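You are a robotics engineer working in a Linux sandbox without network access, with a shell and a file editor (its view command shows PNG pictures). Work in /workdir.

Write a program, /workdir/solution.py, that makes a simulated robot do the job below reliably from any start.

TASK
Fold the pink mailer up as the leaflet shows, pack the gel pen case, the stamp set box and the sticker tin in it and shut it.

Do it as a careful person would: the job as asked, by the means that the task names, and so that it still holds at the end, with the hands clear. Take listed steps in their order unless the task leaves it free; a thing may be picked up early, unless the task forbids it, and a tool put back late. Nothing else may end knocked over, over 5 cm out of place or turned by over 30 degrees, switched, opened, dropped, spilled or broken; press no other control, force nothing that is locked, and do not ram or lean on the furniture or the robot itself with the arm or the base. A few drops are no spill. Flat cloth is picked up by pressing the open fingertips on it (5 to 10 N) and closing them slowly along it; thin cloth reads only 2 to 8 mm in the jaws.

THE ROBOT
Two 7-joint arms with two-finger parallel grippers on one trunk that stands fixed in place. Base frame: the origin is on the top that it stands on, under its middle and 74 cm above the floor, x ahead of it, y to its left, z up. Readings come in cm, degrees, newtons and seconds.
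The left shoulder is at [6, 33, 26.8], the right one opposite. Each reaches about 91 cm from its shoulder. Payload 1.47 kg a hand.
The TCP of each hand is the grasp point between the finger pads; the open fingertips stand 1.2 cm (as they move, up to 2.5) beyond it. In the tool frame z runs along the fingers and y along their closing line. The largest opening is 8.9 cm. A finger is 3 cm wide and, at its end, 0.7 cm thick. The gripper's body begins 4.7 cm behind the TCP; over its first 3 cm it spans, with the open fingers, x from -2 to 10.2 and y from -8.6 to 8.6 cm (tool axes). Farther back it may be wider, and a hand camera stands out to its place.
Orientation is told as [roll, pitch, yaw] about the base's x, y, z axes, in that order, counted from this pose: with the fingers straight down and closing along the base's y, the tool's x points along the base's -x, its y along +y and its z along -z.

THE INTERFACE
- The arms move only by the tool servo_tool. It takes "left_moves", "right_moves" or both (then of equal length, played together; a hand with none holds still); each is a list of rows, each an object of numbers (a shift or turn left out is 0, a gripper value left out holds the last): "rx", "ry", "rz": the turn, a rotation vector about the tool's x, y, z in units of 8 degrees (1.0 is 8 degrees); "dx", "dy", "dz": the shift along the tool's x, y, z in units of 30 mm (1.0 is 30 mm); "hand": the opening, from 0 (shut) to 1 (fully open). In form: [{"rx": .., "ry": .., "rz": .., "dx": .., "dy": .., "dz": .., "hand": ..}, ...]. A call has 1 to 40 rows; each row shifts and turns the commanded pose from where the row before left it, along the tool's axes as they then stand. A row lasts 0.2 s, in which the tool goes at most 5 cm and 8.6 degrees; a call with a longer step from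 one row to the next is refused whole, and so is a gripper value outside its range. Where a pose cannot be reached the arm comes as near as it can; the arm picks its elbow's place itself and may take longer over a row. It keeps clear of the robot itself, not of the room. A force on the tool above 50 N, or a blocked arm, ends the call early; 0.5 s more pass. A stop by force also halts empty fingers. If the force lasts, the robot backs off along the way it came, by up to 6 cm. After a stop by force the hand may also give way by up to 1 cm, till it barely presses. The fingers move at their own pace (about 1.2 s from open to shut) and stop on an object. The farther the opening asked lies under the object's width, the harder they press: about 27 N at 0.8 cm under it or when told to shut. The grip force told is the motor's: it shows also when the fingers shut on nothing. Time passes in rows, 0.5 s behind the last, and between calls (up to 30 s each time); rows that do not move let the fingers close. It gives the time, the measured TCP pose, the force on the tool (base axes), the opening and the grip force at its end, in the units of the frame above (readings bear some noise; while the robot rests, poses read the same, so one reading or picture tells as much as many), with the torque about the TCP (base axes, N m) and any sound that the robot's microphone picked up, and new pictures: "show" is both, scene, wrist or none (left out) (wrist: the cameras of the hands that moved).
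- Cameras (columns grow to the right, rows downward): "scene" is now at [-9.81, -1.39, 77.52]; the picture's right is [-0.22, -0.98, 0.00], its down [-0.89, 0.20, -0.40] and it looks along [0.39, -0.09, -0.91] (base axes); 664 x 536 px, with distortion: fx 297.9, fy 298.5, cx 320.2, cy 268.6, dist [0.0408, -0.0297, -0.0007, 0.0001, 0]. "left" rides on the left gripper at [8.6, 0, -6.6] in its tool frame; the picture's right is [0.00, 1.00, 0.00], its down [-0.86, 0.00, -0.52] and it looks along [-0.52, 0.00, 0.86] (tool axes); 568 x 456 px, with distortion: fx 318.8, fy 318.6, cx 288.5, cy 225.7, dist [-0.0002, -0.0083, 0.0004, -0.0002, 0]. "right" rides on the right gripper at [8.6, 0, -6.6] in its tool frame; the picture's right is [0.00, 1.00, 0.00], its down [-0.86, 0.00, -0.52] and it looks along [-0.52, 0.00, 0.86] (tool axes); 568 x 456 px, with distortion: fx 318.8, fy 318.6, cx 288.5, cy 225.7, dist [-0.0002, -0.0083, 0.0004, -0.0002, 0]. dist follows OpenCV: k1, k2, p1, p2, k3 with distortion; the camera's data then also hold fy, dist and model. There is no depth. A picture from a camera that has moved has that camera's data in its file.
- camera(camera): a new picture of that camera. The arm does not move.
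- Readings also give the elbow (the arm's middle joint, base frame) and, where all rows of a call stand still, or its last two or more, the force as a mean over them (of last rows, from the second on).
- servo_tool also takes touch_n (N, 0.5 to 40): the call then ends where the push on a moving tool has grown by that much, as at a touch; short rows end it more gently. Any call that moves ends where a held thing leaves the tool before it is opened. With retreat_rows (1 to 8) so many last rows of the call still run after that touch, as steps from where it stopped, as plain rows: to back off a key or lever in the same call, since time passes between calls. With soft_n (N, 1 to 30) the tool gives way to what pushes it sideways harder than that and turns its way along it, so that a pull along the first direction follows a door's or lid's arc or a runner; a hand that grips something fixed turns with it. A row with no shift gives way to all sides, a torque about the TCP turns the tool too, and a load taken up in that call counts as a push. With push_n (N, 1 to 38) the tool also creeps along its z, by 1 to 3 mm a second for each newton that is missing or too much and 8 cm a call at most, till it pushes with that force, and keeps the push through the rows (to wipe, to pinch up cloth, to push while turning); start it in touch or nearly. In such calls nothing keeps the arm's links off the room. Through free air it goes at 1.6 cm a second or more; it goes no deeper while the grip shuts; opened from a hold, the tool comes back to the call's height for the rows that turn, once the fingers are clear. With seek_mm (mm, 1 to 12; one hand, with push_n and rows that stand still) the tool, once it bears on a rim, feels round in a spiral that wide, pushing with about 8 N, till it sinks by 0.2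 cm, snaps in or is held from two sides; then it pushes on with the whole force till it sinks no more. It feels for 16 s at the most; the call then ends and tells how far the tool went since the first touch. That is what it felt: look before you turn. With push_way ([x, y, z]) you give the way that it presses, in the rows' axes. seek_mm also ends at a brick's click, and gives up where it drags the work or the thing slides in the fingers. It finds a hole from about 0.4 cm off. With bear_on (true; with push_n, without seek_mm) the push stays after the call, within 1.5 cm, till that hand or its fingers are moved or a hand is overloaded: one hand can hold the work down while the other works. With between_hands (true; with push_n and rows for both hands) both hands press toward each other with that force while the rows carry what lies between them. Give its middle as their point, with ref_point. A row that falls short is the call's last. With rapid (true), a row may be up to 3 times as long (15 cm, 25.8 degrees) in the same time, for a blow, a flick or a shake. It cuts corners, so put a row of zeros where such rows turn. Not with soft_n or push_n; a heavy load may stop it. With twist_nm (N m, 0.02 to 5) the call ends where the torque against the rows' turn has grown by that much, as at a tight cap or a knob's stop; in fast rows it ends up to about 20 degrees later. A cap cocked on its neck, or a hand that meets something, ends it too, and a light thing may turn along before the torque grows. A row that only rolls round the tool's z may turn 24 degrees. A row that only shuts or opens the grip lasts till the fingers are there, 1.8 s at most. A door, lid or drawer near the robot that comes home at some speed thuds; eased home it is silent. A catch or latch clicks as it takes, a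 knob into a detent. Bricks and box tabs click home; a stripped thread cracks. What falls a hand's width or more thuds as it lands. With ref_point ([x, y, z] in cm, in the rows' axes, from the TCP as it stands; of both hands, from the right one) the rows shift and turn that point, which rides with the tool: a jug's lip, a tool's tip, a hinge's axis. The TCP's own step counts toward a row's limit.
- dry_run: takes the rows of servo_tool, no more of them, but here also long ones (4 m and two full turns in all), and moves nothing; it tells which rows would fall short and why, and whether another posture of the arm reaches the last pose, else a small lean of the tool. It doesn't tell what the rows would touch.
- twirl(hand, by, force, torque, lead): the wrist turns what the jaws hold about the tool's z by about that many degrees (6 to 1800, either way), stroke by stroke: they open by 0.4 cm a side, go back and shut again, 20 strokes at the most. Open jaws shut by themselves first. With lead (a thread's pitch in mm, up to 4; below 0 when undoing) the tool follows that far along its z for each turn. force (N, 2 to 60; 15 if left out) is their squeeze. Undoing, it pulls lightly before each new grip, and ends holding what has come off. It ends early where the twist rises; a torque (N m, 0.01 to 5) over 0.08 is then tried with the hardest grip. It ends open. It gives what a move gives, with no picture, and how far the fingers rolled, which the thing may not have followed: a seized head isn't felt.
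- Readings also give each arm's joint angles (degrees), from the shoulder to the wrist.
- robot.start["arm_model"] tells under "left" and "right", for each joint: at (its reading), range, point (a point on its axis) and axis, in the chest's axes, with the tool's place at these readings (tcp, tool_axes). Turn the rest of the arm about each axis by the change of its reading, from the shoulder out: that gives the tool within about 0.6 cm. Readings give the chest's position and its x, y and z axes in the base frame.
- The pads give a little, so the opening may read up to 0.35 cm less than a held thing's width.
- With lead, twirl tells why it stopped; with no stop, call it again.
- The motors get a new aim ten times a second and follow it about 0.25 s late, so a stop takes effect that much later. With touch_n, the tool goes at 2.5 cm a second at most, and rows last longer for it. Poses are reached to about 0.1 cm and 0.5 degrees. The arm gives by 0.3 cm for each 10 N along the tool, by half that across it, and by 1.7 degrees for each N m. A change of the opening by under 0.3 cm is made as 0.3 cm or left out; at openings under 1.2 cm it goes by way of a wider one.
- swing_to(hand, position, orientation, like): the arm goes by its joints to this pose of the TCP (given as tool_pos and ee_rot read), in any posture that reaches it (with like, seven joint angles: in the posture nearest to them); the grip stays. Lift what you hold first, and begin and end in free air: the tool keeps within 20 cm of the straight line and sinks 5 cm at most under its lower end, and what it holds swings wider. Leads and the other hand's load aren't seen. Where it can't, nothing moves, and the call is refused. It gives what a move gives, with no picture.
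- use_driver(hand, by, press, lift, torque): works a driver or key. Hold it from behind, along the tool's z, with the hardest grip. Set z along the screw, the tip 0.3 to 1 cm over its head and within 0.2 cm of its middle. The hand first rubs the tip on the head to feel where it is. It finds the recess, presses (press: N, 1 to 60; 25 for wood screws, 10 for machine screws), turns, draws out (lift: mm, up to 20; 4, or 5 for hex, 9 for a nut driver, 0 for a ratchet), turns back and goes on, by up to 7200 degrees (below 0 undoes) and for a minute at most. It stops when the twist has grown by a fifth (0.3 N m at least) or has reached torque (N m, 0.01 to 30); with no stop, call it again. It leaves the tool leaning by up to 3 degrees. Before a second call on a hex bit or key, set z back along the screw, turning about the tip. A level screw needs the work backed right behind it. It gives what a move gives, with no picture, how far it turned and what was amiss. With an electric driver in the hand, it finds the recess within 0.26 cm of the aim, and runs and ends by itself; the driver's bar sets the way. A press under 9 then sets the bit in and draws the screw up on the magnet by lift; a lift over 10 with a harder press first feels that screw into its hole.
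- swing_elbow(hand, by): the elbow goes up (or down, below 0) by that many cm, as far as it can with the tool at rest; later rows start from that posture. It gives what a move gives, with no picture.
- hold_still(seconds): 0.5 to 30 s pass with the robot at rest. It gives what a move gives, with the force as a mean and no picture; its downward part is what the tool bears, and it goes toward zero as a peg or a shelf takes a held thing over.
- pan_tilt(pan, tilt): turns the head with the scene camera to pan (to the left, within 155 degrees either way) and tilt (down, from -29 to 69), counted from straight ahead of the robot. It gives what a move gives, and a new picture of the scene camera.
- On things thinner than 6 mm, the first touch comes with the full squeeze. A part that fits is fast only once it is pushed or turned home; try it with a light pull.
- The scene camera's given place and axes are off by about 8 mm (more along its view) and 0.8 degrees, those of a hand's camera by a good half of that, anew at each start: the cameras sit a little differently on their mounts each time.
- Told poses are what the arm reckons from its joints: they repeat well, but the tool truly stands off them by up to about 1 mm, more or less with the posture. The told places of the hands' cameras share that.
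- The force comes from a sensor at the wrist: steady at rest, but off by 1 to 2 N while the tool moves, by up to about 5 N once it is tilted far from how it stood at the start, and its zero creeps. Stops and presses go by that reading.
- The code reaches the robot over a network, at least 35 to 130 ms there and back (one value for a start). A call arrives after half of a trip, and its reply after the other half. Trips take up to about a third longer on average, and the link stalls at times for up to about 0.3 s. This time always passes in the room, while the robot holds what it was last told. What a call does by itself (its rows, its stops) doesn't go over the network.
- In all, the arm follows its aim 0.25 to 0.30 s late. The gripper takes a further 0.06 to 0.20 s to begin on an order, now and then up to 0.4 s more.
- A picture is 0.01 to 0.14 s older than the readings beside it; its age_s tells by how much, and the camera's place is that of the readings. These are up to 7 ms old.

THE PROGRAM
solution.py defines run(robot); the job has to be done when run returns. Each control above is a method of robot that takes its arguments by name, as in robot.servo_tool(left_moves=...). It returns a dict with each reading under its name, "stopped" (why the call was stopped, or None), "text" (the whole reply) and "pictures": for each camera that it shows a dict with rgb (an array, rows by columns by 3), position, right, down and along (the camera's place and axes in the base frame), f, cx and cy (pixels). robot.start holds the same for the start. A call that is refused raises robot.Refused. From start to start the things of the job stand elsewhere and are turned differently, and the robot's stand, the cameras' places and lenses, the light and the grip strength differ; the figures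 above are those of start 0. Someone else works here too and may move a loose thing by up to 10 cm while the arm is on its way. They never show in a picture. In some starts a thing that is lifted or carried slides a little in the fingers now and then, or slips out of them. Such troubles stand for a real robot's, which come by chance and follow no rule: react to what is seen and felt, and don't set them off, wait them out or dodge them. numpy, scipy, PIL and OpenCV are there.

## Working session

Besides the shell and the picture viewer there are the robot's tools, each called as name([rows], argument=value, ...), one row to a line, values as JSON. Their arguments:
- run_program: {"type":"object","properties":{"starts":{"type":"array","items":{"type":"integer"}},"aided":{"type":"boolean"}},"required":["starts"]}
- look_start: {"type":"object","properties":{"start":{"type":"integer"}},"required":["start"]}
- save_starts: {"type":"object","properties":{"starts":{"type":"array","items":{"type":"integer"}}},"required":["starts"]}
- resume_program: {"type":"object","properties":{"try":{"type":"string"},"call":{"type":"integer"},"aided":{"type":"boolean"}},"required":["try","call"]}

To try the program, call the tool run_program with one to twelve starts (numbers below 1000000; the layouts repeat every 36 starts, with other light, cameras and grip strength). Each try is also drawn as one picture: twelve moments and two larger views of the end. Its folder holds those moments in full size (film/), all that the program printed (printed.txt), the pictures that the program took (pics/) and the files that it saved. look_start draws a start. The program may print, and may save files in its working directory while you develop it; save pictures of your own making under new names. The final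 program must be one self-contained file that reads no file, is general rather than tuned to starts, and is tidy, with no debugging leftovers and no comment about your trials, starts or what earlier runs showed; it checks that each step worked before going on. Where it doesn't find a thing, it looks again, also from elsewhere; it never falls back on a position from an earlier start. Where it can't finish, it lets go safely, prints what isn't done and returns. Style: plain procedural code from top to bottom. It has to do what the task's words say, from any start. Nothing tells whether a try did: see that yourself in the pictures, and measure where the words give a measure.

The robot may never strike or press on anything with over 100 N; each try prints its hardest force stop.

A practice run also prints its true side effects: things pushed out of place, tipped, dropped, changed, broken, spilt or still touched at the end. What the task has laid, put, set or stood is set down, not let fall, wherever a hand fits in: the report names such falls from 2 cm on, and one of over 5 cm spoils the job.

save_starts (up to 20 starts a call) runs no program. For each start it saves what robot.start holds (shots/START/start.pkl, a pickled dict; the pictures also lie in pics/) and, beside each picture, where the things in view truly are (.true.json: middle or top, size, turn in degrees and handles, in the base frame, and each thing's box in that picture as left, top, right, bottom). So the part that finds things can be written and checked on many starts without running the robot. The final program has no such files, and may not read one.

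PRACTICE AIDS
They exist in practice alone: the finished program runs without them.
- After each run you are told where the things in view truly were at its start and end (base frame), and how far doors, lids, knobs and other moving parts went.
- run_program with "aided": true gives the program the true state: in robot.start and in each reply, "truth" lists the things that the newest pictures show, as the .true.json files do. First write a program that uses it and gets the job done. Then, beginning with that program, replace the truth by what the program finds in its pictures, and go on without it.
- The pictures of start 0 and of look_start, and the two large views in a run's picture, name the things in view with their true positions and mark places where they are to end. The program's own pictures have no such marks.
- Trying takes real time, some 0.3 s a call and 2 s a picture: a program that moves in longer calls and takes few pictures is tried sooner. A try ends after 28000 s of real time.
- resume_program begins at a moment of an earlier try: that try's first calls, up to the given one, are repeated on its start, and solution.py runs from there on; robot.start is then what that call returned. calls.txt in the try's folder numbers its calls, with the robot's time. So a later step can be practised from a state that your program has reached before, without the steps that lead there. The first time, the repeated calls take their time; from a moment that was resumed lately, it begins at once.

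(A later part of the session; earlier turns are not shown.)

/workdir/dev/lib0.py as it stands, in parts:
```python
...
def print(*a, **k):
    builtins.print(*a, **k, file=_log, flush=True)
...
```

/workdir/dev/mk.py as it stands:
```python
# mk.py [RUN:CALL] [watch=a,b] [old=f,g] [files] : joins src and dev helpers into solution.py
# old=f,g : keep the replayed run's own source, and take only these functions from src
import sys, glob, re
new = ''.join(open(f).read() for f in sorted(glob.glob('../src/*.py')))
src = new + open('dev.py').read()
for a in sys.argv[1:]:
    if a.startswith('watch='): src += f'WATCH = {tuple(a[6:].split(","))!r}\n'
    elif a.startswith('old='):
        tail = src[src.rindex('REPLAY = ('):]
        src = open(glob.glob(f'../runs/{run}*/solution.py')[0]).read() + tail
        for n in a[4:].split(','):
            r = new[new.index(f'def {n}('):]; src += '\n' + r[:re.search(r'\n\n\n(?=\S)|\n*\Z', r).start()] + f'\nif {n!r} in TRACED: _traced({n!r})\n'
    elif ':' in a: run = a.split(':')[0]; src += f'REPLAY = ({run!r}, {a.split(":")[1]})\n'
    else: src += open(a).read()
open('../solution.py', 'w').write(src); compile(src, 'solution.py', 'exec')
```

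run_program(starts=[368,11,3], aided=true)

```text
start 368: the program ran to its end; ended at 523 s after 363 calls; force stops 0; side effects: none; picture: runs/094_start368/film.png
truly, at the start (base frame, cm): pink mailer middle [29.1, -21.7, 0.2], turned 73.0 degrees; gel pen case middle [24.7, 10.6, 1.4], turned 154.0 degrees; pink mailer inside top [28.8, -21.6, 0.3], turned 73.0 degrees; stamp set box middle [28.4, 18.3, 1.5], turned 154.0 degrees; sticker tin middle [32.1, 25.9, 1.4], turned 154.0 degrees; pink mailer right front ear middle [41.1, -13.1, 0.2], turned to -0.0 degrees (shut 90.0, open 0.0); pink mailer front wall middle [37.8, -24.4, 0.2], turned to 0.0 degrees (shut 90.0, open 0.0); order board middle [28.4, 18.3, 0.3], turned 154.0 degrees; pink mailer right outer wall middle [32.9, -9.4, 0.2], turned to -0.0 degrees (shut 90.0, open 0.0); pink mailer right wall top middle [34.0, -5.8, 0.2], turned to 0.0 degrees (shut 90.0, open 0.0); pink mailer right inner wall middle [35.0, -2.4, 0.2], turned to 0.0 degrees (shut 90.0, open 0.0); pink mailer left front ear middle [34.3, -35.6, 0.2], turned to -0.0 degrees (shut 90.0, open 0.0); pink mailer right back ear middle [24.0, -7.8, 0.2], turned to 0.0 degrees (shut 90.0, open 0.0); pink mailer back wall middle [20.4, -19.1, 0.2], turned to -0.0 degrees (shut 90.0, open 0.0); pink mailer left outer wall middle [25.4, -34.1, 0.2], turned to -0.0 degrees (shut 90.0, open 0.0); pink mailer left wall top middle [24.3, -37.7, 0.2], turned to 0.0 degrees (shut 90.0, open 0.0)
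truly, at the end (base frame, cm): pink mailer middle [42.4, -22.9, 0.2], turned 84.0 degrees; gel pen case middle [43.4, -23.0, 1.1], turned 84.0 degrees; stamp set box middle [42.9, -22.9, 2.8], turned 84.0 degrees; sticker tin middle [42.3, -22.7, 4.4], turned 84.0 degrees; pink mailer right wall top middle [43.3, -13.7, 6.8], turned to 91.0 degrees (shut 90.0, open 0.0); pink mailer right lid wing middle [43.0, -14.7, 4.3], turned to 96.3 degrees (shut 90.0, open 0.0); pink mailer lid middle [42.2, -22.9, 6.8], turned to 91.4 degrees (shut 90.0, open 0.0); pink mailer right outer wall middle [43.4, -13.3, 3.5], turned to 89.6 degrees (shut 90.0, open 0.0); pink mailer right inner wall middle [43.3, -14.0, 3.5], turned to 88.3 degrees (shut 90.0, open 0.0); pink mailer left wall top middle [41.5, -32.1, 6.9], turned to 85.5 degrees (shut 90.0, open 0.0); pink mailer tuck flap middle [47.8, -23.4, 3.7], turned to 88.2 degrees (shut 90.0, open 0.0); pink mailer front wall middle [48.1, -23.5, 3.5], turned to 90.4 degrees (shut 90.0, open 0.0); pink mailer back wall middle [36.7, -22.3, 3.5], turned to 89.5 degrees (shut 90.0, open 0.0); pink mailer left outer wall middle [41.5, -32.4, 3.5], turned to 89.6 degrees (shut 90.0, open 0.0); pink mailer left lid wing middle [41.4, -30.9, 4.3], turned to 99.5 degrees (shut 90.0, open 0.0); pink mailer left inner wall middle [41.5, -31.7, 3.6], turned to 93.8 degrees (shut 90.0, open 0.0)
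truly, parts that move: pink mailer right front ear turns from 90 (shut) to 0 (open) degrees: -0 at the start, -0 to 164.9 on the way, 89.5 at the end; pink mailer front wall turns from 90 (shut) to 0 (open) degrees: 0 at the start, -43.6 to 91 on the way, 90.4 at the end; pink mailer right outer wall turns from 90 (shut) to 0 (open) degrees: -0 at the start, -0.8 to 90.4 on the way, 89.6 at the end; pink mailer right wall top turns from 90 (shut) to 0 (open) degrees: 0 at the start, 0 to 92.3 on the way, 91 at the end; pink mailer right inner wall turns from 90 (shut) to 0 (open) degrees: 0 at the start, 0 to 108.8 on the way, 88.3 at the end; pink mailer left front ear turns from 90 (shut) to 0 (open) degrees: -0 at the start, -0 to 157.1 on the way, 89.5 at the end; pink mailer right back ear turns from 90 (shut) to 0 (open) degrees: 0 at the start, 0 to 159.9 on the way, 89.5 at the end; pink mailer back wall turns from 90 (shut) to 0 (open) degrees: -0 at the start, -0 to 137.3 on the way, 89.5 at the end
Done: the mailer is folded, packed and shut.

start 11: the program ran to its end; ended at 31 s after 13 calls; force stops 0; side effects: none; picture: runs/094_start11/film.png
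truly, at the start (base frame, cm): pink mailer middle [17.5, -16.4, 0.2], turned 45.0 degrees; gel pen case middle [42.1, 3.7, 1.4], turned 155.0 degrees; pink mailer inside top [17.2, -16.1, 0.3], turned 45.0 degrees; stamp set box middle [45.7, 11.4, 1.5], turned 155.0 degrees; sticker tin middle [49.2, 19.1, 1.4], turned 155.0 degrees; order board middle [45.7, 11.4, 0.3], turned 155.0 degrees; pink mailer right front ear middle [32.2, -14.4, 0.2], turned to -0.0 degrees (shut 90.0, open 0.0); pink mailer front wall middle [23.9, -22.9, 0.2], turned to 0.0 degrees (shut 90.0, open 0.0); pink mailer right inner wall middle [31.9, -2.1, 0.2], turned to 0.0 degrees (shut 90.0, open 0.0); pink mailer right outer wall middle [26.7, -7.3, 0.2], turned to -0.0 degrees (shut 90.0, open 0.0); pink mailer right wall top middle [29.3, -4.7, 0.2], turned to 0.0 degrees (shut 90.0, open 0.0); pink mailer right back ear middle [19.5, -1.7, 0.2], turned to 0.0 degrees (shut 90.0, open 0.0); pink mailer left front ear middle [15.5, -31.1, 0.2], turned to -0.0 degrees (shut 90.0, open 0.0); pink mailer right lid wing middle [12.5, 4.1, 0.2], turned to 0.0 degrees (shut 90.0, open 0.0); pink mailer left outer wall middle [8.3, -25.6, 0.2], turned to -0.0 degrees (shut 90.0, open 0.0); pink mailer back wall middle [11.1, -10.0, 0.2], turned to -0.0 degrees (shut 90.0, open 0.0)
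truly, at the end (base frame, cm): pink mailer middle [17.5, -16.4, 0.2], turned 45.0 degrees; gel pen case middle [42.1, 3.7, 1.4], turned 155.0 degrees; pink mailer inside top [17.2, -16.1, 0.3], turned 45.0 degrees; stamp set box middle [45.7, 11.4, 1.5], turned 155.0 degrees; sticker tin middle [49.2, 19.1, 1.4], turned 155.0 degrees; pink mailer front wall middle [23.9, -22.9, 0.2], turned to 0.0 degrees (shut 90.0, open 0.0); pink mailer right outer wall middle [26.7, -7.3, 0.2], turned to -0.0 degrees (shut 90.0, open 0.0); pink mailer back wall middle [11.1, -10.0, 0.2], turned to -0.0 degrees (shut 90.0, open 0.0); pink mailer right front ear middle [32.2, -14.4, 0.2], turned to -0.0 degrees (shut 90.0, open 0.0); pink mailer right back ear middle [19.5, -1.7, 0.2], turned to 0.0 degrees (shut 90.0, open 0.0); pink mailer right wall top middle [29.3, -4.7, 0.2], turned to 0.0 degrees (shut 90.0, open 0.0); pink mailer left outer wall middle [8.3, -25.6, 0.2], turned to -0.0 degrees (shut 90.0, open 0.0); pink mailer right inner wall middle [31.9, -2.1, 0.2], turned to 0.0 degrees (shut 90.0, open 0.0); pink mailer left front ear middle [15.5, -31.1, 0.2], turned to -0.0 degrees (shut 90.0, open 0.0); pink mailer left back ear middle [2.8, -18.4, 0.2], turned to 0.0 degrees (shut 90.0, open 0.0); pink mailer lid middle [4.8, -3.6, 0.2], turned to -0.0 degrees (shut 90.0, open 0.0)
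truly, parts that move: pink mailer right front ear turns from 90 (shut) to 0 (open) degrees: -0 at the start, -0 to -0 on the way, -0 at the end; pink mailer front wall turns from 90 (shut) to 0 (open) degrees: 0 at the start, 0 to 0 on the way, 0 at the end; pink mailer right inner wall turns from 90 (shut) to 0 (open) degrees: 0 at the start, 0 to 0 on the way, 0 at the end; pink mailer right outer wall turns from 90 (shut) to 0 (open) degrees: -0 at the start, -0 to -0 on the way, -0 at the end; pink mailer right wall top turns from 90 (shut) to 0 (open) degrees: 0 at the start, 0 to 0 on the way, 0 at the end; pink mailer right back ear turns from 90 (shut) to 0 (open) degrees: 0 at the start, 0 to 0 on the way, 0 at the end; pink mailer left front ear turns from 90 (shut) to 0 (open) degrees: -0 at the start, -0 to -0 on the way, -0 at the end; pink mailer right lid wing turns from 90 (shut) to 0 (open) degrees: 0 at the start, 0 to 0 on the way, 0 at the end
Not done: folding the mailer, packing it, shutting it; the left hand could not get to its place.

start 3: the program ran to its end; ended at 258 s after 144 calls; force stops 0; side effects: none; picture: runs/094_start3/film.png
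truly, at the start (base frame, cm): pink mailer middle [67.9, -43.8, 0.2], turned 106.0 degrees; gel pen case middle [46.7, -25.8, 1.4], turned 169.0 degrees; pink mailer inside top [67.5, -44.0, 0.3], turned 106.0 degrees; stamp set box middle [48.3, -17.5, 1.5], turned 169.0 degrees; sticker tin middle [50.0, -9.1, 1.4], turned 169.0 degrees; pink mailer lid middle [50.6, -48.8, 0.2], turned to -0.0 degrees (shut 90.0, open 0.0); pink mailer tuck flap middle [42.3, -51.2, 0.2], turned to -0.0 degrees (shut 90.0, open 0.0); pink mailer right lid wing middle [47.5, -38.3, 0.2], turned to 0.0 degrees (shut 90.0, open 0.0); pink mailer back wall middle [59.2, -46.4, 0.2], turned to -0.0 degrees (shut 90.0, open 0.0); pink mailer left lid wing middle [53.6, -59.3, 0.2], turned to 0.0 degrees (shut 90.0, open 0.0); pink mailer right back ear middle [56.0, -35.0, 0.2], turned to 0.0 degrees (shut 90.0, open 0.0); mailer leaflet middle [30.8, -66.5, 13.3], turned 136.0 degrees; order board middle [48.3, -17.5, 0.3], turned 169.0 degrees; pink mailer left back ear middle [62.6, -57.7, 0.2], turned to 0.0 degrees (shut 90.0, open 0.0); pink mailer right outer wall middle [64.3, -31.4, 0.2], turned to -0.0 degrees (shut 90.0, open 0.0); pink mailer right inner wall middle [62.3, -24.4, 0.2], turned to 0.0 degrees (shut 90.0, open 0.0)
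truly, at the end (base frame, cm): pink mailer middle [66.2, -44.1, 0.2], turned 104.0 degrees; gel pen case middle [46.7, -25.8, 1.4], turned 169.0 degrees; pink mailer inside top [65.8, -44.2, 0.3], turned 104.0 degrees; stamp set box middle [48.3, -17.5, 1.5], turned 169.0 degrees; sticker tin middle [50.0, -9.1, 1.4], turned 169.0 degrees; pink mailer left wall top middle [70.3, -60.2, 0.2], turned to 0.0 degrees (shut 90.0, open 0.0); pink mailer right inner wall middle [61.3, -24.5, 0.2], turned to 0.1 degrees (shut 90.0, open 0.0); pink mailer right wall top middle [62.1, -28.0, 0.2], turned to 0.1 degrees (shut 90.0, open 0.0); pink mailer left inner wall middle [71.2, -63.7, 0.2], turned to 0.0 degrees (shut 90.0, open 0.0); pink mailer left front ear middle [77.8, -53.4, 0.2], turned to 0.0 degrees (shut 90.0, open 0.0); pink mailer left outer wall middle [69.4, -56.7, 0.2], turned to 0.0 degrees (shut 90.0, open 0.0); pink mailer right front ear middle [72.0, -30.5, 0.2], turned to 0.0 degrees (shut 90.0, open 0.0); pink mailer right outer wall middle [63.0, -31.5, 0.2], turned to 0.1 degrees (shut 90.0, open 0.0); pink mailer left back ear middle [60.4, -57.7, 0.2], turned to 0.0 degrees (shut 90.0, open 0.0); pink mailer right back ear middle [54.6, -34.8, 0.2], turned to 0.0 degrees (shut 90.0, open 0.0); pink mailer front wall middle [75.0, -41.9, 0.2], turned to 0.1 degrees (shut 90.0, open 0.0)
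truly, parts that move: pink mailer lid turns from 90 (shut) to 0 (open) degrees: -0 at the start, -0 to -0 on the way, 0 at the end; pink mailer tuck flap turns from 90 (shut) to 0 (open) degrees: -0 at the start, -0 to -0 on the way, -0 at the end; pink mailer right lid wing turns from 90 (shut) to 0 (open) degrees: 0 at the start, 0 to 0 on the way, 0 at the end; pink mailer back wall turns from 90 (shut) to 0 (open) degrees: -0 at the start, -0 to -0 on the way, 0 at the end; pink mailer left lid wing turns from 90 (shut) to 0 (open) degrees: 0 at the start, 0 to 0 on the way, 0 at the end; pink mailer right back ear turns from 90 (shut) to 0 (open) degrees: 0 at the start, 0 to 0 on the way, 0 at the end; pink mailer left back ear turns from 90 (shut) to 0 (open) degrees: 0 at the start, 0 to 0 on the way, 0 at the end; pink mailer right outer wall turns from 90 (shut) to 0 (open) degrees: -0 at the start, -0 to 0.2 on the way, 0.1 at the end
Not done: folding the mailer, packing it, shutting it; the front wall could not be raised.
```

```bash
cd /workdir/dev; sed -n '/== raise_back/,/== fold_ears/p' ../runs/094_start368/log.txt | cut -c1-170; echo; cat ../runs/094_start11/log.txt | cut -c1-330; echo; cat ../runs/094_start3/log.txt | cut -c1-200 | head -60
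```

```text
[78s c42] == raise_back right
[79s c44]   L(6.0 17.1 21.96 w0.0 F 0 -0 0) R(5.9 -4.0 3.07 w0.3 F 0 0 2) (0.0 -0.0 z0.2 y-0 t0) back=0.0 front=89.6
[80s c46]   L(6.0 17.0 21.97 w0.0 F 0 -0 0) R(5.9 -4.0 3.07 w0.3 F 0 0 3) (0.0 -0.0 z0.2 y-0 t0) back=-0.0 front=89.6
[81s c48]   L(6.0 17.1 21.96 w0.0 F 0 0 0) R(5.9 -4.0 3.07 w0.3 F 0 0 2) (0.0 -0.0 z0.2 y-0 t0) back=-0.0 front=89.6
[81s c49] look l ok 0.96 moved(0.3 -0.1 0) | true (-0.3 0.1 z0.2 y-0 t0)
[81s c49]   pin back 0
[82s c51]   L(5.7 17.2 21.96 w0.0 F 0 0 0) R(5.6 -3.9 3.07 w0.3 F 0 0 2) (-0.3 0.1 z0.2 y-0 t0) back=-0.0 front=89.6
[84s c53]   L(-1.4 9.9 17.56 w0.0 F -0 -0 1) R(5.5 -3.9 3.07 w0.3 F 0 0 3) (-0.3 0.1 z0.2 y-0 t0) back=-0.0 front=89.6
[85s c55]   L(-9.7 4.3 13.15 w0.0 F 0 -0 0) R(5.5 -3.9 3.07 w0.3 F 0 0 4) (-0.3 0.1 z0.2 y-0 t0) back=-0.0 front=89.5
[87s c57]   L(-9.8 4.2 4.13 w0.0 F 0 -0 1) R(5.5 -3.9 3.08 w0.3 F 0 0 3) (-0.3 0.1 z0.2 y-0 t0) back=-0.0 front=89.5
[88s c59]   L(-9.8 4.2 1.57 w0.0 F 0 -0 0) R(5.5 -3.9 3.08 w0.3 F -1 -1 5) (-0.4 0.1 z0.2 y-0 t0) back=-0.0 front=89.5
[89s c61]   L(-9.7 4.2 1.23 w0.0 F -1 2 6) R(5.5 -3.9 3.07 w0.3 F -0 -1 4) (-0.4 0.1 z0.2 y-0 t0) back=-0.0 front=89.5
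[90s c63]   L(-9.7 4.2 1.21 w0.0 F -2 3 11) R(5.5 -3.9 3.07 w0.3 F -0 -0 4) (-0.4 0.1 z0.2 y-0 t0) back=-0.0 front=89.5
[91s c65]   L(-9.7 4.2 1.20 w0.0 F -4 5 15) R(5.5 -3.9 3.07 w0.3 F -0 -0 3) (-0.4 0.1 z0.2 y-0 t0) back=-0.0 front=89.5
[91s c67]   L(-9.7 4.2 1.20 w0.0 F -3 4 16) R(5.3 -3.9 4.85 w0.4 F 1 -0 -0) (-0.4 0.1 z1.1 y-0 t9) back=8.9 front=81.6
[92s c69]   L(-9.7 4.2 1.21 w0.0 F -3 4 15) R(4.8 -3.9 6.69 w0.3 F 1 -2 -1) (-0.6 0.0 z2.0 y-0 t18) back=17.8 front=74.0
[93s c71]   L(-9.7 4.2 1.21 w0.0 F -3 5 16) R(4.0 -3.9 8.48 w0.3 F 2 -2 -1) (-1.0 0.0 z2.9 y-0 t28) back=27.4 front=65.8
[94s c73]   L(-9.7 4.2 1.21 w0.0 F -3 5 16) R(2.9 -3.9 10.06 w0.3 F 2 -3 -0) (-1.5 -0.0 z3.7 y-0 t37) back=36.8 front=57.2
[95s c75]   L(-9.7 4.2 1.21 w0.0 F -3 4 15) R(1.6 -3.9 11.49 w0.3 F 3 -2 0) (-2.2 0.0 z4.4 y-0 t47) back=46.4 front=48.5
[96s c77]   L(-9.7 4.2 1.21 w0.0 F -3 4 15) R(0.0 -3.9 12.70 w0.3 F 2 -2 0) (-2.9 0.1 z5.0 y-0 t57) back=56.1 front=38.8
[97s c79]   L(-9.7 4.2 1.21 w0.0 F -3 4 15) R(-1.6 -3.9 13.56 w0.3 F 2 -3 1) (-3.7 -0.0 z5.4 y-0 t66) back=65.4 front=29.8
[98s c81]   L(-9.7 4.2 1.20 w0.0 F -3 4 15) R(-3.4 -3.9 14.18 w0.3 F 3 -3 3) (-4.6 0.0 z5.7 y-0 t75) back=75.1 front=20.4
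[98s c83]   L(-9.7 4.2 1.20 w0.0 F -3 4 15) R(-5.3 -3.9 14.48 w0.3 F 2 -3 3) (-5.6 0.0 z5.9 y-0 t85) back=84.9 front=10.7
[99s c85]   L(-9.7 4.2 1.20 w0.0 F -3 4 15) R(-7.2 -3.9 14.52 w0.3 F 1 -2 5) (-6.5 0.1 z5.9 y-0 t94) back=94.4 front=1.2
[100s c87]   L(-9.9 4.1 1.21 w0.0 F -6 4 14) R(-8.6 -4.0 14.39 w0.3 F 11 -7 6) (-7.3 -0.1 z5.9 y-1 t100) back=99.3 front=-3.1
[101s c89]   L(-9.9 4.1 1.21 w0.0 F -6 4 14) R(-8.6 -4.0 14.39 w0.3 F 10 -8 8) (-7.3 -0.1 z5.8 y-1 t100) back=99.3 front=-3.1
[102s c91]   L(-9.9 4.1 1.20 w0.0 F -6 4 14) R(-8.6 -4.0 14.38 w0.3 F 10 -8 10) (-7.3 -0.1 z5.8 y-1 t100) back=99.3 front=-3.1
[103s c93]   L(-9.9 4.1 1.21 w0.0 F -6 4 14) R(-8.6 -4.0 14.38 w0.3 F 9 -8 12) (-7.3 -0.1 z5.8 y-1 t99) back=99.3 front=-3.0
[104s c95]   L(-9.9 4.1 1.20 w0.0 F -6 4 14) R(-8.6 -4.0 14.39 w0.3 F 6 -8 16) (-7.3 -0.1 z5.8 y-1 t99) back=99.2 front=-2.9
[104s c97]   L(-10.7 4.8 2.59 w0.0 F -4 -1 -2) R(-8.8 -3.9 14.35 w0.3 F 3 -5 17) (-7.4 -0.0 z5.8 y-1 t100) back=100.0 front=-4.0
[107s c99]   L(-13.8 19.3 21.10 w0.0 F 0 -0 0) R(-9.0 -3.9 14.34 w0.3 F -2 -4 18) (-7.5 -0.0 z5.8 y-1 t101) back=100.9 front=-5.2
[108s c101]   L(-13.8 19.3 21.09 w0.0 F 0 -0 0) R(-9.0 -3.9 14.34 w0.3 F -2 -3 19) (-7.5 -0.0 z5.8 y-1 t101) back=100.9 front=-5.2
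[109s c103]   L(-5.1 19.0 22.48 w0.0 F 0 -0 0) R(-9.0 -3.9 14.33 w0.3 F -2 -3 19) (-7.5 -0.0 z5.8 y-1 t101) back=101.0 front=-5.3
[111s c105]   L(4.0 21.0 23.96 w0.0 F 0 -0 0) R(-9.0 -3.9 14.33 w0.3 F -3 -3 19) (-7.5 -0.0 z5.8 y-1 t101) back=101.0 front=-5.4
[111s c105]   tip 110 0.48 [-3. -3. 19.]
[112s c107]   L(4.0 21.0 23.91 w0.0 F 0 0 0) R(-9.9 -3.9 14.11 w0.3 F -4 -2 18) (-8.0 0.0 z5.7 y-1 t106) back=105.9 front=-10.4
[113s c109]   L(4.0 21.0 23.91 w0.0 F 0 0 0) R(-11.0 -3.8 13.59 w0.3 F -6 -3 17) (-8.5 0.1 z5.4 y-0 t113) back=113.3 front=-18.5
[113s c109]   tip 120 0.48 [-6. -3. 17.]
[114s c111]   L(4.0 21.0 23.91 w0.0 F 0 -0 0) R(-12.0 -3.8 13.13 w0.3 F -6 -2 16) (-9.0 0.0 z5.2 y-0 t119) back=118.9 front=-24.4
[115s c113]   L(4.0 21.0 23.91 w0.0 F 0 -0 0) R(-12.8 -3.8 12.29 w0.3 F -3 1 6) (-9.1 0.1 z4.8 y-0 t127) back=126.4 front=-31.7
[115s c113]   tip 130 0.48 [-2.  2.  6.]
[115s c115]   L(4.0 21.0 23.91 w0.0 F 0 -0 0) R(-13.6 -3.8 11.63 w0.3 F -2 -0 6) (-9.5 0.1 z4.5 y-0 t132) back=131.7 front=-37.1
[116s c117]   L(4.0 21.0 23.91 w0.0 F 0 -0 0) R(-14.1 -3.8 11.15 w0.3 F -1 -1 5) (-9.8 0.1 z4.2 y-0 t135) back=135.0 front=-40.1
[117s c119]   L(4.0 21.0 23.91 w0.0 F 0 -0 0) R(-14.7 -3.9 10.78 w0.3 F -0 -2 8) (-10.1 0.1 z4.1 y-0 t139) back=137.2 front=-43.4
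[129s c122]   L(4.0 21.0 23.91 w0.0 F 1 -0 0) R(-12.0 -3.9 12.78 w0.3 F -1 -0 3) (-8.7 0.1 z5.0 y-0 t122) back=122.1 front=-27.5
[130s c124]   L(4.0 21.0 23.91 w0.0 F 0 -0 0) R(-10.1 -3.9 13.72 w0.3 F -2 -2 4) (-7.8 0.0 z5.5 y-0 t112) back=111.9 front=-17.3
[130s c126]   L(4.0 21.0 23.91 w0.0 F 0 -0 0) R(-8.2 -3.9 14.31 w0.3 F -2 -1 5) (-6.8 0.0 z5.8 y-0 t102) back=102.1 front=-7.3
[131s c128]   L(4.0 21.0 23.91 w0.0 F 0 -0 0) R(-6.2 -3.9 14.54 w0.3 F -1 -0 5) (-5.8 0.0 z5.9 y-0 t92) back=92.0 front=2.9
[132s c130]   L(4.0 21.0 23.91 w0.0 F 0 -0 0) R(-4.2 -3.9 14.46 w0.3 F -1 -1 7) (-4.7 0.0 z5.9 y-0 t82) back=82.0 front=12.8
[133s c132]   L(4.0 21.0 23.91 w0.0 F 0 -0 0) R(-2.2 -3.9 14.05 w0.3 F -0 0 6) (-3.7 0.1 z5.7 y-0 t72) back=72.2 front=22.6
[134s c134]   L(4.0 21.0 23.91 w0.0 F 0 -0 0) R(-0.3 -3.9 13.28 w0.3 F 1 -1 7) (-2.8 0.1 z5.3 y-0 t63) back=66.7 front=32.7
[135s c136]   L(4.0 21.0 23.91 w0.0 F 0 -0 0) R(1.1 -3.9 11.80 w0.3 F 0 -0 3) (-2.4 -0.0 z4.6 y-0 t49) back=65.8 front=45.4
[136s c138]   L(4.0 21.0 23.91 w0.0 F 1 -0 1) R(2.6 -3.9 10.40 w0.3 F -0 -1 3) (-1.7 0.1 z3.9 y-0 t39) back=65.7 front=54.4
[137s c140]   L(4.0 21.0 23.91 w0.0 F 1 -0 0) R(3.8 -3.9 8.73 w0.3 F -0 -1 2) (-1.2 -0.0 z3.0 y-0 t29) back=65.7 front=63.5
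[138s c142]   L(4.0 21.0 23.92 w0.0 F 1 -0 0) R(4.7 -3.9 6.93 w0.3 F -1 -1 2) (-0.7 0.0 z2.1 y-0 t20) back=65.7 front=72.2
[139s c144]   L(4.0 21.0 23.92 w0.0 F 0 -0 0) R(5.2 -3.9 5.00 w0.3 F -1 -1 1) (-0.6 0.0 z1.1 y-0 t10) back=65.8 front=80.7
[140s c146]   L(4.0 21.0 23.92 w0.0 F 1 -0 0) R(5.4 -3.9 3.07 w0.3 F -1 -1 3) (-0.4 0.1 z0.2 y-0 t0) back=66.0 front=89.6
[140s c148]   L(4.0 21.0 23.92 w0.0 F 1 -0 0) R(5.5 -3.9 3.06 w0.3 F -1 -1 4) (-0.4 -0.0 z0.2 y-0 t0) back=66.0 front=89.7
[141s c150]   L(6.0 16.9 21.93 w0.0 F 0 0 1) R(5.4 -3.9 3.07 w0.3 F -1 -1 4) (-0.4 -0.0 z0.2 y-0 t0) back=66.2 front=89.7
[141s c150] untwist left [ 154.  -23. -112.  108.   -1.   48.   33.] [32.  9.  1. 84. 23. 76. 24.]
[143s c152]   L(6.0 17.0 37.72 w0.0 F 1 1 1) R(5.4 -3.9 3.06 w0.3 F -1 -1 4) (-0.4 -0.0 z0.2 y-0 t0) back=66.2 front=89.8
[148s c155]   L(6.0 17.0 22.04 w0.0 F 1 0 0) R(5.4 -3.9 3.06 w0.3 F -0 0 3) (-0.4 -0.0 z0.2 y-0 t0) back=66.3 front=89.8
[148s c156] look l ok 0.95 moved(-0.2 -0.1 1) back=66 | true (-0.2 0.0 z0.2 y-1 t0) back=66
[148s c156] plan inner 0 [] (np.float64(0.0), np.float64(0.0))
[148s c156] == fold_ears left

[11s c5] survey [0.67, 0.66, 0.57]
[17s c9] survey [0.67, 0.68, 0.57]
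[17s c9] == drag
[17s c9] lead right 111 [array([ 17., -16., -45.]), array([ 25., -22., -45.])] (np.float64(0.9), np.float64(0.0))
[28s c11] stopped: stopped in row 21 (left hand): the arm was blocked (arm near the other arm); the commanded pose is now the measured one
[28s c11] TROUBLE the left hand could not get to its place

[11s c5] survey [0.49, 0.66, 0.46]
[17s c9] survey [0.5, 0.66, 0.52]
[17s c9] == drag
[17s c9] lead right 498 [array([ 68., -44.,  15.]), array([ 65., -44.,  15.])] (np.float64(0.5), np.float64(292.5))
[26s c12] look r ok 0.92 moved(0.1 0.2 -0) | true (-0.3 -0.2 z0.2 y1 t0)
[36s c18] stopped: stopped in row 2 (right hand): the held thing left the tool; the commanded pose is now the measured one
[37s c20] stopped: stopped in row 3 (right hand): the held thing left the tool; the commanded pose is now the measured one
[39s c22] look r ok 0.92 moved(1.2 -0.4 -2) | true (-0.3 -0.2 z0.2 y1 t0)
[39s c22] lead right 380 [array([ 66., -44.,  13.]), array([ 65., -44.,  13.])] (np.float64(0.4), np.float64(282.6))
[54s c26] look r ok 0.95 moved(-0.0 -0.0 -0) | true (-0.2 -0.2 z0.2 y1 t0)
[57s c28] look r ok 0.92 moved(0.4 0.0 0) | true (-0.7 -0.2 z0.2 y1 t0)
[61s c30] look l ok 0.98 moved(-0.2 0.4 1) | true (-0.5 -0.5 z0.2 y-0 t0)
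[64s c32] look l ok 0.94 moved(-0.9 0.0 -0) | true (0.4 -0.5 z0.2 y0 t0)
[64s c32] calibrated 4 0.95 {'left': array([ 0.3, -0.4,  0.1,  0.2,  0.3,  0. ]), 'right': array([ 0. ,  0.3, -0.2,  0. ,  0.3, -0.8])}
[64s c32] == raise_front right
[64s c32]   pin 12 1 337.0 -4.5
[71s c35] look r ok 0.91 moved(-0.0 0.1 0) | true (-0.1 -0.1 z0.2 y-0 t0)
[73s c36] short: left 3.3 [ 56.6  91.4 -22.   21.6  20.   18.2  94.9] ['left hand out of reach, approached as far as the arm can: row 3 (row 3: the arm is stretched; short by 0.9 cm and 1.0 degrees)',
[82s c42] look r ok 0.92 moved(0.1 -0.1 -0) front=-0 | true (-0.2 0.0 z0.2 y0 t0) front=0
[82s c42] == drag
[82s c42] lead right 383 [array([ 66., -44.,  14.]), array([ 65., -44.,  14.])] (np.float64(0.4), np.float64(285.7))
[88s c46] look r ok 0.96 moved(-0.0 0.0 -0) front=-0 | true (-0.1 -0.0 z0.2 y0 t0)
[92s c48] look r ok 0.93 moved(0.0 -0.0 0) front=-1 | true (-0.1 -0.0 z0.2 y-0 t0) front=0
[95s c50] look l ok 0.98 moved(-0.2 -0.0 -0) front=0 | true (0.0 -0.0 z0.2 y0 t0)
[98s c52] look l ok 0.96 moved(0.2 0.1 0) front=-0 | true (-0.1 -0.1 z0.2 y-0 t0) front=0
[98s c52] calibrated 4 0.96 {'left': array([ 0.3, -0.3,  0.2,  0.2,  0.4, -0.3]), 'right': array([ 0. ,  0.2, -0.2, -0.1,  0.2, -1. ])}
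[98s c52] == raise_front right
[98s c52]   pin 12 1 331.0 -4.5
[106s c55] look r ok 0.92 moved(0.2 0.1 0) front=-2 | true (-0.2 -0.2 z0.2 y-0 t0) front=0
[107s c56] short: left 3.0 [ 55.4  90.2 -15.3  23.1   9.4  17.7  99. ] ['left hand out of reach, approached as far as the arm can: row 3 (row 3: the arm is stretched; short by 1.0 cm and 1.0 degrees)'
[116s c62] look r ok 0.92 moved(-0.1 -0.1 -0) front=1 | true (-0.1 -0.0 z0.2 y-0 t0) front=0
[116s c62] == drag
[116s c62] lead right 378 [array([ 66., -44.,  14.]), array([ 65., -44.,  14.])] (np.float64(0.4), np.float64(281.3))
[122s c66] look r ok 0.95 moved(-0.0 -0.1 -0) front=-0 | true (-0.1 0.1 z0.2 y-0 t0)
[125s c68] look r ok 0.92 moved(-0.0 0.2 0) front=-1 | true (-0.0 -0.1 z0.2 y-0 t0) front=0
[128s c70] look l ok 0.98 moved(0.2 0.0 0) front=-1 | true (-0.2 -0.2 z0.2 y-0 t0)
[132s c72] look l ok 0.95 moved(-0.2 -0.1 -0) front=-1 | true (0.0 -0.1 z0.2 y-0 t0) front=0
[132s c72] calibrated 4 0.96 {'left': array([ 0.4, -0.5,  0.2,  0.2,  0.3,  0.1]), 'right': array([ 0. ,  0.2, -0.2, -0. ,  0.3, -0.9])}
[132s c72] == raise_front right
[132s c72]   pin 12 1 341.0 -4.5
[139s c75] look r ok 0.97 moved(-0.0 -0.0 0) front=-2 | true (-0.1 -0.0 z0.2 y-0 t0) front=0
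[141s c76] short: left 3.5 [ 56.   90.3 -17.7  23.   14.1  17.3  97. ] ['left hand out of reach, approached as far as the arm can: row 3 (row 3: the arm is stretched; short by 1.0 cm and 1.0 degrees)'
[151s c82] look r ok 0.91 moved(0.0 -0.0 -0) front=0 | true (-0.2 0.0 z0.2 y-0 t0) front=0
[151s c82] == drag
[151s c82] lead right 385 [array([ 66., -44.,  14.]), array([ 65., -44.,  14.])] (np.float64(0.4), np.float64(287.5))
[157s c86] look r ok 0.96 moved(-0.1 0.0 -0) front=-1 | true (-0.1 -0.0 z0.2 y-0 t0)
[160s c88] look r ok 0.93 moved(0.1 -0.0 0) front=-1 | true (-0.2 -0.0 z0.2 y-0 t0) front=0
[164s c90] look l ok 0.99 moved(-0.1 -0.0 -0) front=-0 | true (-0.0 -0.0 z0.2 y0 t0)
[167s c92] look l ok 0.96 moved(0.1 -0.0 0) front=1 | true (-0.2 0.0 z0.2 y-0 t0) front=0
[167s c92] calibrated 4 0.95 {'left': array([ 0.3, -0.5,  0.2,  0.2,  0.3,  0. ]), 'right': array([ 0.1,  0.3, -0.3,  0.1,  0.3, -0.8])}
[167s c92] == raise_front right
[167s c92]   pin 12 1 339.0 -4.5
[174s c95] look r ok 0.94 moved(-0.0 0.2 0) front=-1 | true (-0.1 -0.2 z0.2 y-0 t0) front=0
[176s c96] short: left 3.1 [ 56.3  90.3 -18.8  23.3  15.4  17.5  96.4] ['left hand out of reach, approached as far as the arm can: row 3 (row 3: the arm is stretched; short by 0.8 cm and 1.0 degrees)'
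[186s c102] look r ok 0.94 moved(-0.1 -0.2 -0) front=1 | true (-0.0 0.1 z0.2 y-0 t0) front=0
[186s c102] == drag
[186s c102] lead right 379 [array([ 66., -44.,  14.]), array([ 65., -44.,  14.])] (np.float64(0.4), np.float64(282.1))
[192s c106] look r ok 0.94 moved(0.1 0.1 -0) front=1 | true (-0.2 -0.0 z0.2 y0 t0)
[195s c108] look r ok 0.93 moved(-0.0 -0.1 0) front=0 | true (-0.2 0.0 z0.2 y0 t0) front=0
[199s c110] look l ok 0.99 moved(-0.0 0.1 0) front=0 | true (-0.2 -0.1 z0.2 y-0 t0)
```

```bash
cd /workdir/dev; python3 mk.py; ls ../runs/093_start368/film; grep -A2 hold_still ../runs/093_start361/calls.txt | head -3; grep -A2 hold_still ../runs/093_start362/calls.txt | head -3; python3 - <<'E'
import cv2, glob, numpy as np
fs=sorted(glob.glob('/workdir/runs/093_start368/film/*'))
ims=[cv2.resize(cv2.imread(f)[180:450,280:664],None,fx=1.7,fy=1.7) for f in fs[8:12]]
cv2.imwrite('/workdir/v/a.png',np.vstack([np.hstack(ims[:2]),np.hstack(ims[2:4])]))
E
```

```text
00_0s.png
01_13s.png
02_20s.png
03_34s.png
04_42s.png
05_54s.png
06_59s.png
07_76s.png
08_84s.png
09_97s.png
10_110s.png
11_117s.png
71 135.1 s hold_still
72 138.6 s servo_tool
73 139.9 s servo_tool
70 135.2 s hold_still
71 138.6 s servo_tool
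72 140.0 s servo_tool
```

View /workdir/v/a.png

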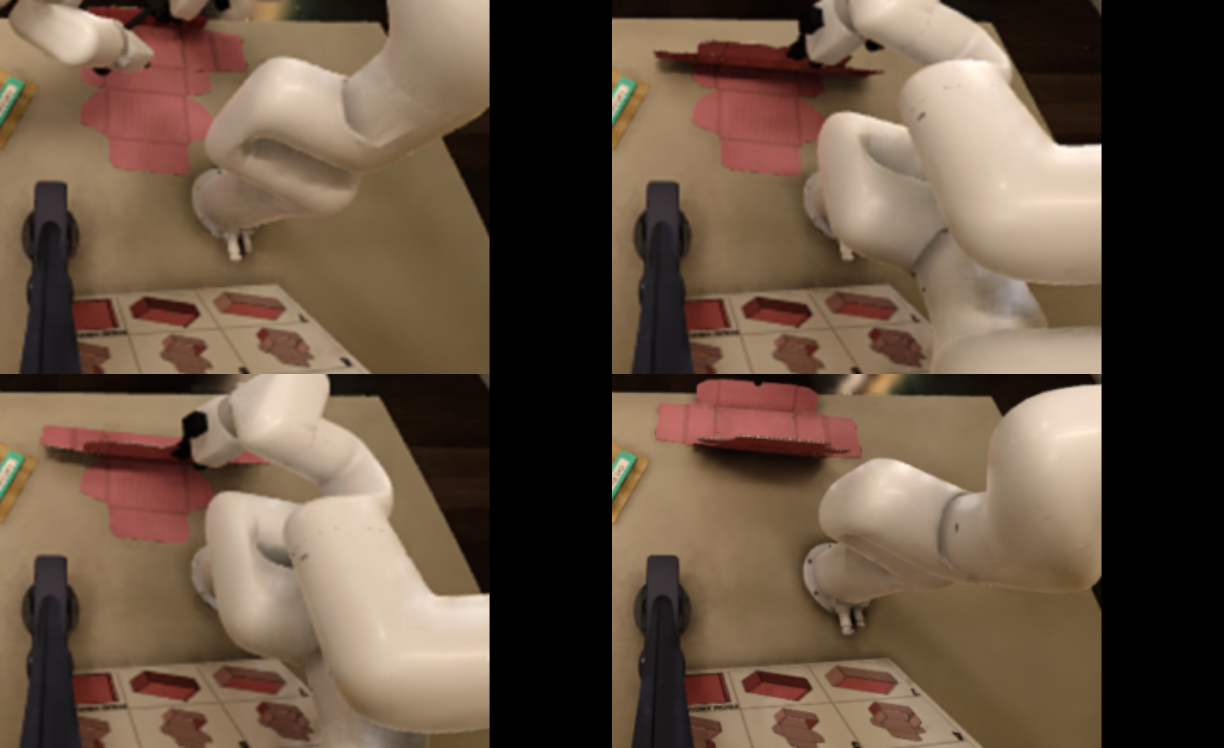

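```bash
cd /workdir; cat > solution.py <<'E'
def run(robot):
    s = robot.start
    print([l for l in s['text'].splitlines() if l.startswith(('right_tool','right_ee','right_wrist','right_gripper_w','right_ft','left_wrist','stopped'))], s.get('stopped'))
    t = robot.camera(camera='scene').get('truth', [])
    print([(x['name'][12:], x['centre'], x.get('yaw'), x.get('tilt'), x.get('now')) for x in t if x['name'] in ('pink mailer','pink mailer front wall','pink mailer back wall')])
E
```

```text
(no output)
```

resume_program(try="093_start368", call=52, aided=true)

```text
start 368: the program ran to its end; ended at 91 s after 1 calls; force stops 0; side effects: order box front is still touched; order box back is still touched; picture: runs/095_start368/film.png
truly, at the start (base frame, cm): pink mailer middle [29.1, -21.7, 0.2], turned 73.0 degrees; gel pen case middle [24.7, 10.6, 1.4], turned 154.0 degrees; pink mailer inside top [28.8, -21.6, 0.3], turned 73.0 degrees; stamp set box middle [28.4, 18.3, 1.5], turned 154.0 degrees; sticker tin middle [32.1, 25.9, 1.4], turned 154.0 degrees; pink mailer right front ear middle [41.1, -13.1, 0.2], turned to -0.0 degrees (shut 90.0, open 0.0); pink mailer front wall middle [37.8, -24.4, 0.2], turned to 0.0 degrees (shut 90.0, open 0.0); order board middle [28.4, 18.3, 0.3], turned 154.0 degrees; pink mailer right outer wall middle [32.9, -9.4, 0.2], turned to -0.0 degrees (shut 90.0, open 0.0); pink mailer right wall top middle [34.0, -5.8, 0.2], turned to 0.0 degrees (shut 90.0, open 0.0); pink mailer right inner wall middle [35.0, -2.4, 0.2], turned to 0.0 degrees (shut 90.0, open 0.0); pink mailer left front ear middle [34.3, -35.6, 0.2], turned to -0.0 degrees (shut 90.0, open 0.0); pink mailer right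 back ear middle [24.0, -7.8, 0.2], turned to 0.0 degrees (shut 90.0, open 0.0); pink mailer back wall middle [20.4, -19.1, 0.2], turned to -0.0 degrees (shut 90.0, open 0.0); pink mailer left outer wall middle [25.4, -34.1, 0.2], turned to -0.0 degrees (shut 90.0, open 0.0); pink mailer left wall top middle [24.3, -37.7, 0.2], turned to 0.0 degrees (shut 90.0, open 0.0)
truly, at the end (base frame, cm): pink mailer middle [34.5, -21.5, 5.8], turned 85.0 degrees; gel pen case middle [24.7, 10.6, 1.4], turned 154.0 degrees; pink mailer inside top [34.4, -21.5, 5.4], turned 85.0 degrees; stamp set box middle [28.4, 18.3, 1.5], turned 154.0 degrees; sticker tin middle [32.1, 25.9, 1.4], turned 154.0 degrees; pink mailer front wall middle [33.2, -21.4, 14.8], turned to -1.5 degrees (shut 90.0, open 0.0); pink mailer back wall middle [32.1, -21.3, 0.2], turned to 98.9 degrees (shut 90.0, open 0.0); pink mailer right back ear middle [33.3, -9.6, 0.2], turned to 0.2 degrees (shut 90.0, open 0.0); pink mailer left front ear middle [32.1, -33.2, 14.7], turned to -0.0 degrees (shut 90.0, open 0.0); pink mailer right outer wall middle [35.7, -8.6, 5.8], turned to 1.1 degrees (shut 90.0, open 0.0); pink mailer lid middle [23.2, -20.5, 0.2], turned to 0.6 degrees (shut 90.0, open 0.0); pink mailer right lid wing middle [24.2, -9.6, 0.2], turned to 0.2 degrees (shut 90.0, open 0.0); pink mailer right wall top middle [35.9, -5.0, 5.8], turned to 0.0 degrees (shut 90.0, open 0.0); pink mailer right front ear middle [34.3, -9.7, 14.7], turned to 0.0 degrees (shut 90.0, open 0.0); pink mailer left outer wall middle [33.3, -34.4, 5.8], turned to 0.5 degrees (shut 90.0, open 0.0); pink mailer right inner wall middle [36.2, -1.3, 5.8], turned to 0.0 degrees (shut 90.0, open 0.0)
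truly, parts that move: pink mailer right front ear turns from 90 (shut) to 0 (open) degrees: -0 at the start, -0 to -0 on the way, 0 at the end; pink mailer front wall turns from 90 (shut) to 0 (open) degrees: 0 at the start, -1.5 to 89.9 on the way, -1.5 at the end; pink mailer right outer wall turns from 90 (shut) to 0 (open) degrees: -0 at the start, -0 to 1.1 on the way, 1.1 at the end; pink mailer right wall top turns from 90 (shut) to 0 (open) degrees: 0 at the start, 0 to 0 on the way, 0 at the end; pink mailer right inner wall turns from 90 (shut) to 0 (open) degrees: 0 at the start, 0 to 0 on the way, 0 at the end; pink mailer left front ear turns from 90 (shut) to 0 (open) degrees: -0 at the start, -0 to -0 on the way, -0 at the end; pink mailer right back ear turns from 90 (shut) to 0 (open) degrees: 0 at the start, 0 to 0.2 on the way, 0.2 at the end; pink mailer back wall turns from 90 (shut) to 0 (open) degrees: -0 at the start, -0 to 98.9 on the way, 98.9 at the end
['left_wrist_force: [-3.4, 4.5, 11.7]', 'right_tool_pos: [32.46, -25.8, 17.4]', 'right_ee_rot: [-7.3, -15.2, 86.7]', 'right_wrist_force: [9.0, -3.0, 15.1]', 'right_ft_torque: [0.01, -0.52, -0.27]', 'right_gripper_width: 0.29'] None
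[('', [34.5, -21.5, 5.8], 85.0, 99, None), ('front wall', [33.2, -21.4, 14.8], None, None, -1.5), ('back wall', [32.1, -21.3, 0.2], None, None, 98.9)]
```

resume_program(try="093_start368", call=59, aided=true)

```text
start 368: the program ran to its end; ended at 113 s after 1 calls; force stops 1, the hardest at 50 N; side effects: order box front is still touched; picture: runs/096_start368/film.png
truly, at the start (base frame, cm): pink mailer middle [29.1, -21.7, 0.2], turned 73.0 degrees; gel pen case middle [24.7, 10.6, 1.4], turned 154.0 degrees; pink mailer inside top [28.8, -21.6, 0.3], turned 73.0 degrees; stamp set box middle [28.4, 18.3, 1.5], turned 154.0 degrees; sticker tin middle [32.1, 25.9, 1.4], turned 154.0 degrees; pink mailer right front ear middle [41.1, -13.1, 0.2], turned to -0.0 degrees (shut 90.0, open 0.0); pink mailer front wall middle [37.8, -24.4, 0.2], turned to 0.0 degrees (shut 90.0, open 0.0); order board middle [28.4, 18.3, 0.3], turned 154.0 degrees; pink mailer right outer wall middle [32.9, -9.4, 0.2], turned to -0.0 degrees (shut 90.0, open 0.0); pink mailer right wall top middle [34.0, -5.8, 0.2], turned to 0.0 degrees (shut 90.0, open 0.0); pink mailer right inner wall middle [35.0, -2.4, 0.2], turned to 0.0 degrees (shut 90.0, open 0.0); pink mailer left front ear middle [34.3, -35.6, 0.2], turned to -0.0 degrees (shut 90.0, open 0.0); pink mailer right back ear middle [24.0, -7.8, 0.2], turned to 0.0 degrees (shut 90.0, open 0.0); pink mailer back wall middle [20.4, -19.1, 0.2], turned to -0.0 degrees (shut 90.0, open 0.0); pink mailer left outer wall middle [25.4, -34.1, 0.2], turned to -0.0 degrees (shut 90.0, open 0.0); pink mailer left wall top middle [24.3, -37.7, 0.2], turned to 0.0 degrees (shut 90.0, open 0.0)
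truly, at the end (base frame, cm): pink mailer middle [41.1, -22.0, 0.2], turned 85.0 degrees; gel pen case middle [24.7, 10.6, 1.4], turned 154.0 degrees; pink mailer inside top [40.7, -21.9, 0.3], turned 85.0 degrees; stamp set box middle [28.4, 18.3, 1.5], turned 154.0 degrees; sticker tin middle [32.1, 25.9, 1.4], turned 154.0 degrees; pink mailer front wall middle [46.9, -22.5, 3.5], turned to 89.1 degrees (shut 90.0, open 0.0); pink mailer left front ear middle [45.9, -34.2, 3.4], turned to 0.1 degrees (shut 90.0, open 0.0); pink mailer left outer wall middle [40.0, -34.9, 0.2], turned to 0.3 degrees (shut 90.0, open 0.0); pink mailer back wall middle [34.0, -21.4, 3.2], turned to 64.6 degrees (shut 90.0, open 0.0); pink mailer left wall top middle [39.7, -38.6, 0.2], turned to 0.0 degrees (shut 90.0, open 0.0); pink mailer left back ear middle [33.0, -33.1, 3.1], turned to 0.1 degrees (shut 90.0, open 0.0); pink mailer right front ear middle [47.9, -10.7, 3.4], turned to 0.0 degrees (shut 90.0, open 0.0); pink mailer left inner wall middle [39.4, -42.2, 0.2], turned to -0.0 degrees (shut 90.0, open 0.0); pink mailer lid middle [30.1, -21.0, 11.2], turned to -0.3 degrees (shut 90.0, open 0.0); pink mailer left lid wing middle [29.2, -31.9, 11.3], turned to 0.2 degrees (shut 90.0, open 0.0); pink mailer right outer wall middle [42.2, -9.1, 0.2], turned to 0.3 degrees (shut 90.0, open 0.0)
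truly, parts that move: pink mailer right front ear turns from 90 (shut) to 0 (open) degrees: -0 at the start, -0 to -0 on the way, 0 at the end; pink mailer front wall turns from 90 (shut) to 0 (open) degrees: 0 at the start, -48 to 89.1 on the way, 89.1 at the end; pink mailer right outer wall turns from 90 (shut) to 0 (open) degrees: -0 at the start, -0 to 1.1 on the way, 0.3 at the end; pink mailer right wall top turns from 90 (shut) to 0 (open) degrees: 0 at the start, 0 to 0 on the way, 0 at the end; pink mailer right inner wall turns from 90 (shut) to 0 (open) degrees: 0 at the start, 0 to 0 on the way, 0 at the end; pink mailer left front ear turns from 90 (shut) to 0 (open) degrees: -0 at the start, -0 to 0.1 on the way, 0.1 at the end; pink mailer right back ear turns from 90 (shut) to 0 (open) degrees: 0 at the start, 0 to 0.2 on the way, 0.2 at the end; pink mailer back wall turns from 90 (shut) to 0 (open) degrees: -0 at the start, -0 to 138.9 on the way, 64.6 at the end
['left_wrist_force: [0.2, 0.1, 0.4]', 'right_tool_pos: [46.61, -26.87, 6.06]', 'right_ee_rot: [0.5, -15.5, 85.0]', 'right_wrist_force: [-0.9, -1.0, 1.3]', 'right_ft_torque: [0.06, 0.11, 0.02]', 'right_gripper_width: 0.29', 'stopped in row 14 (right hand): the force on the tool passed its limit at 50 N (the readings are from after the stop); the commanded pose is now the measured one'] stopped in row 14 (right hand): the force on the tool passed its limit at 50 N (the readings are from after the stop); the commanded pose is now the measured one
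[('', [41.1, -22.0, 0.2], 85.0, 0, None), ('front wall', [46.9, -22.5, 3.5], None, None, 89.1), ('back wall', [34.0, -21.4, 3.2], None, None, 64.6)]
```

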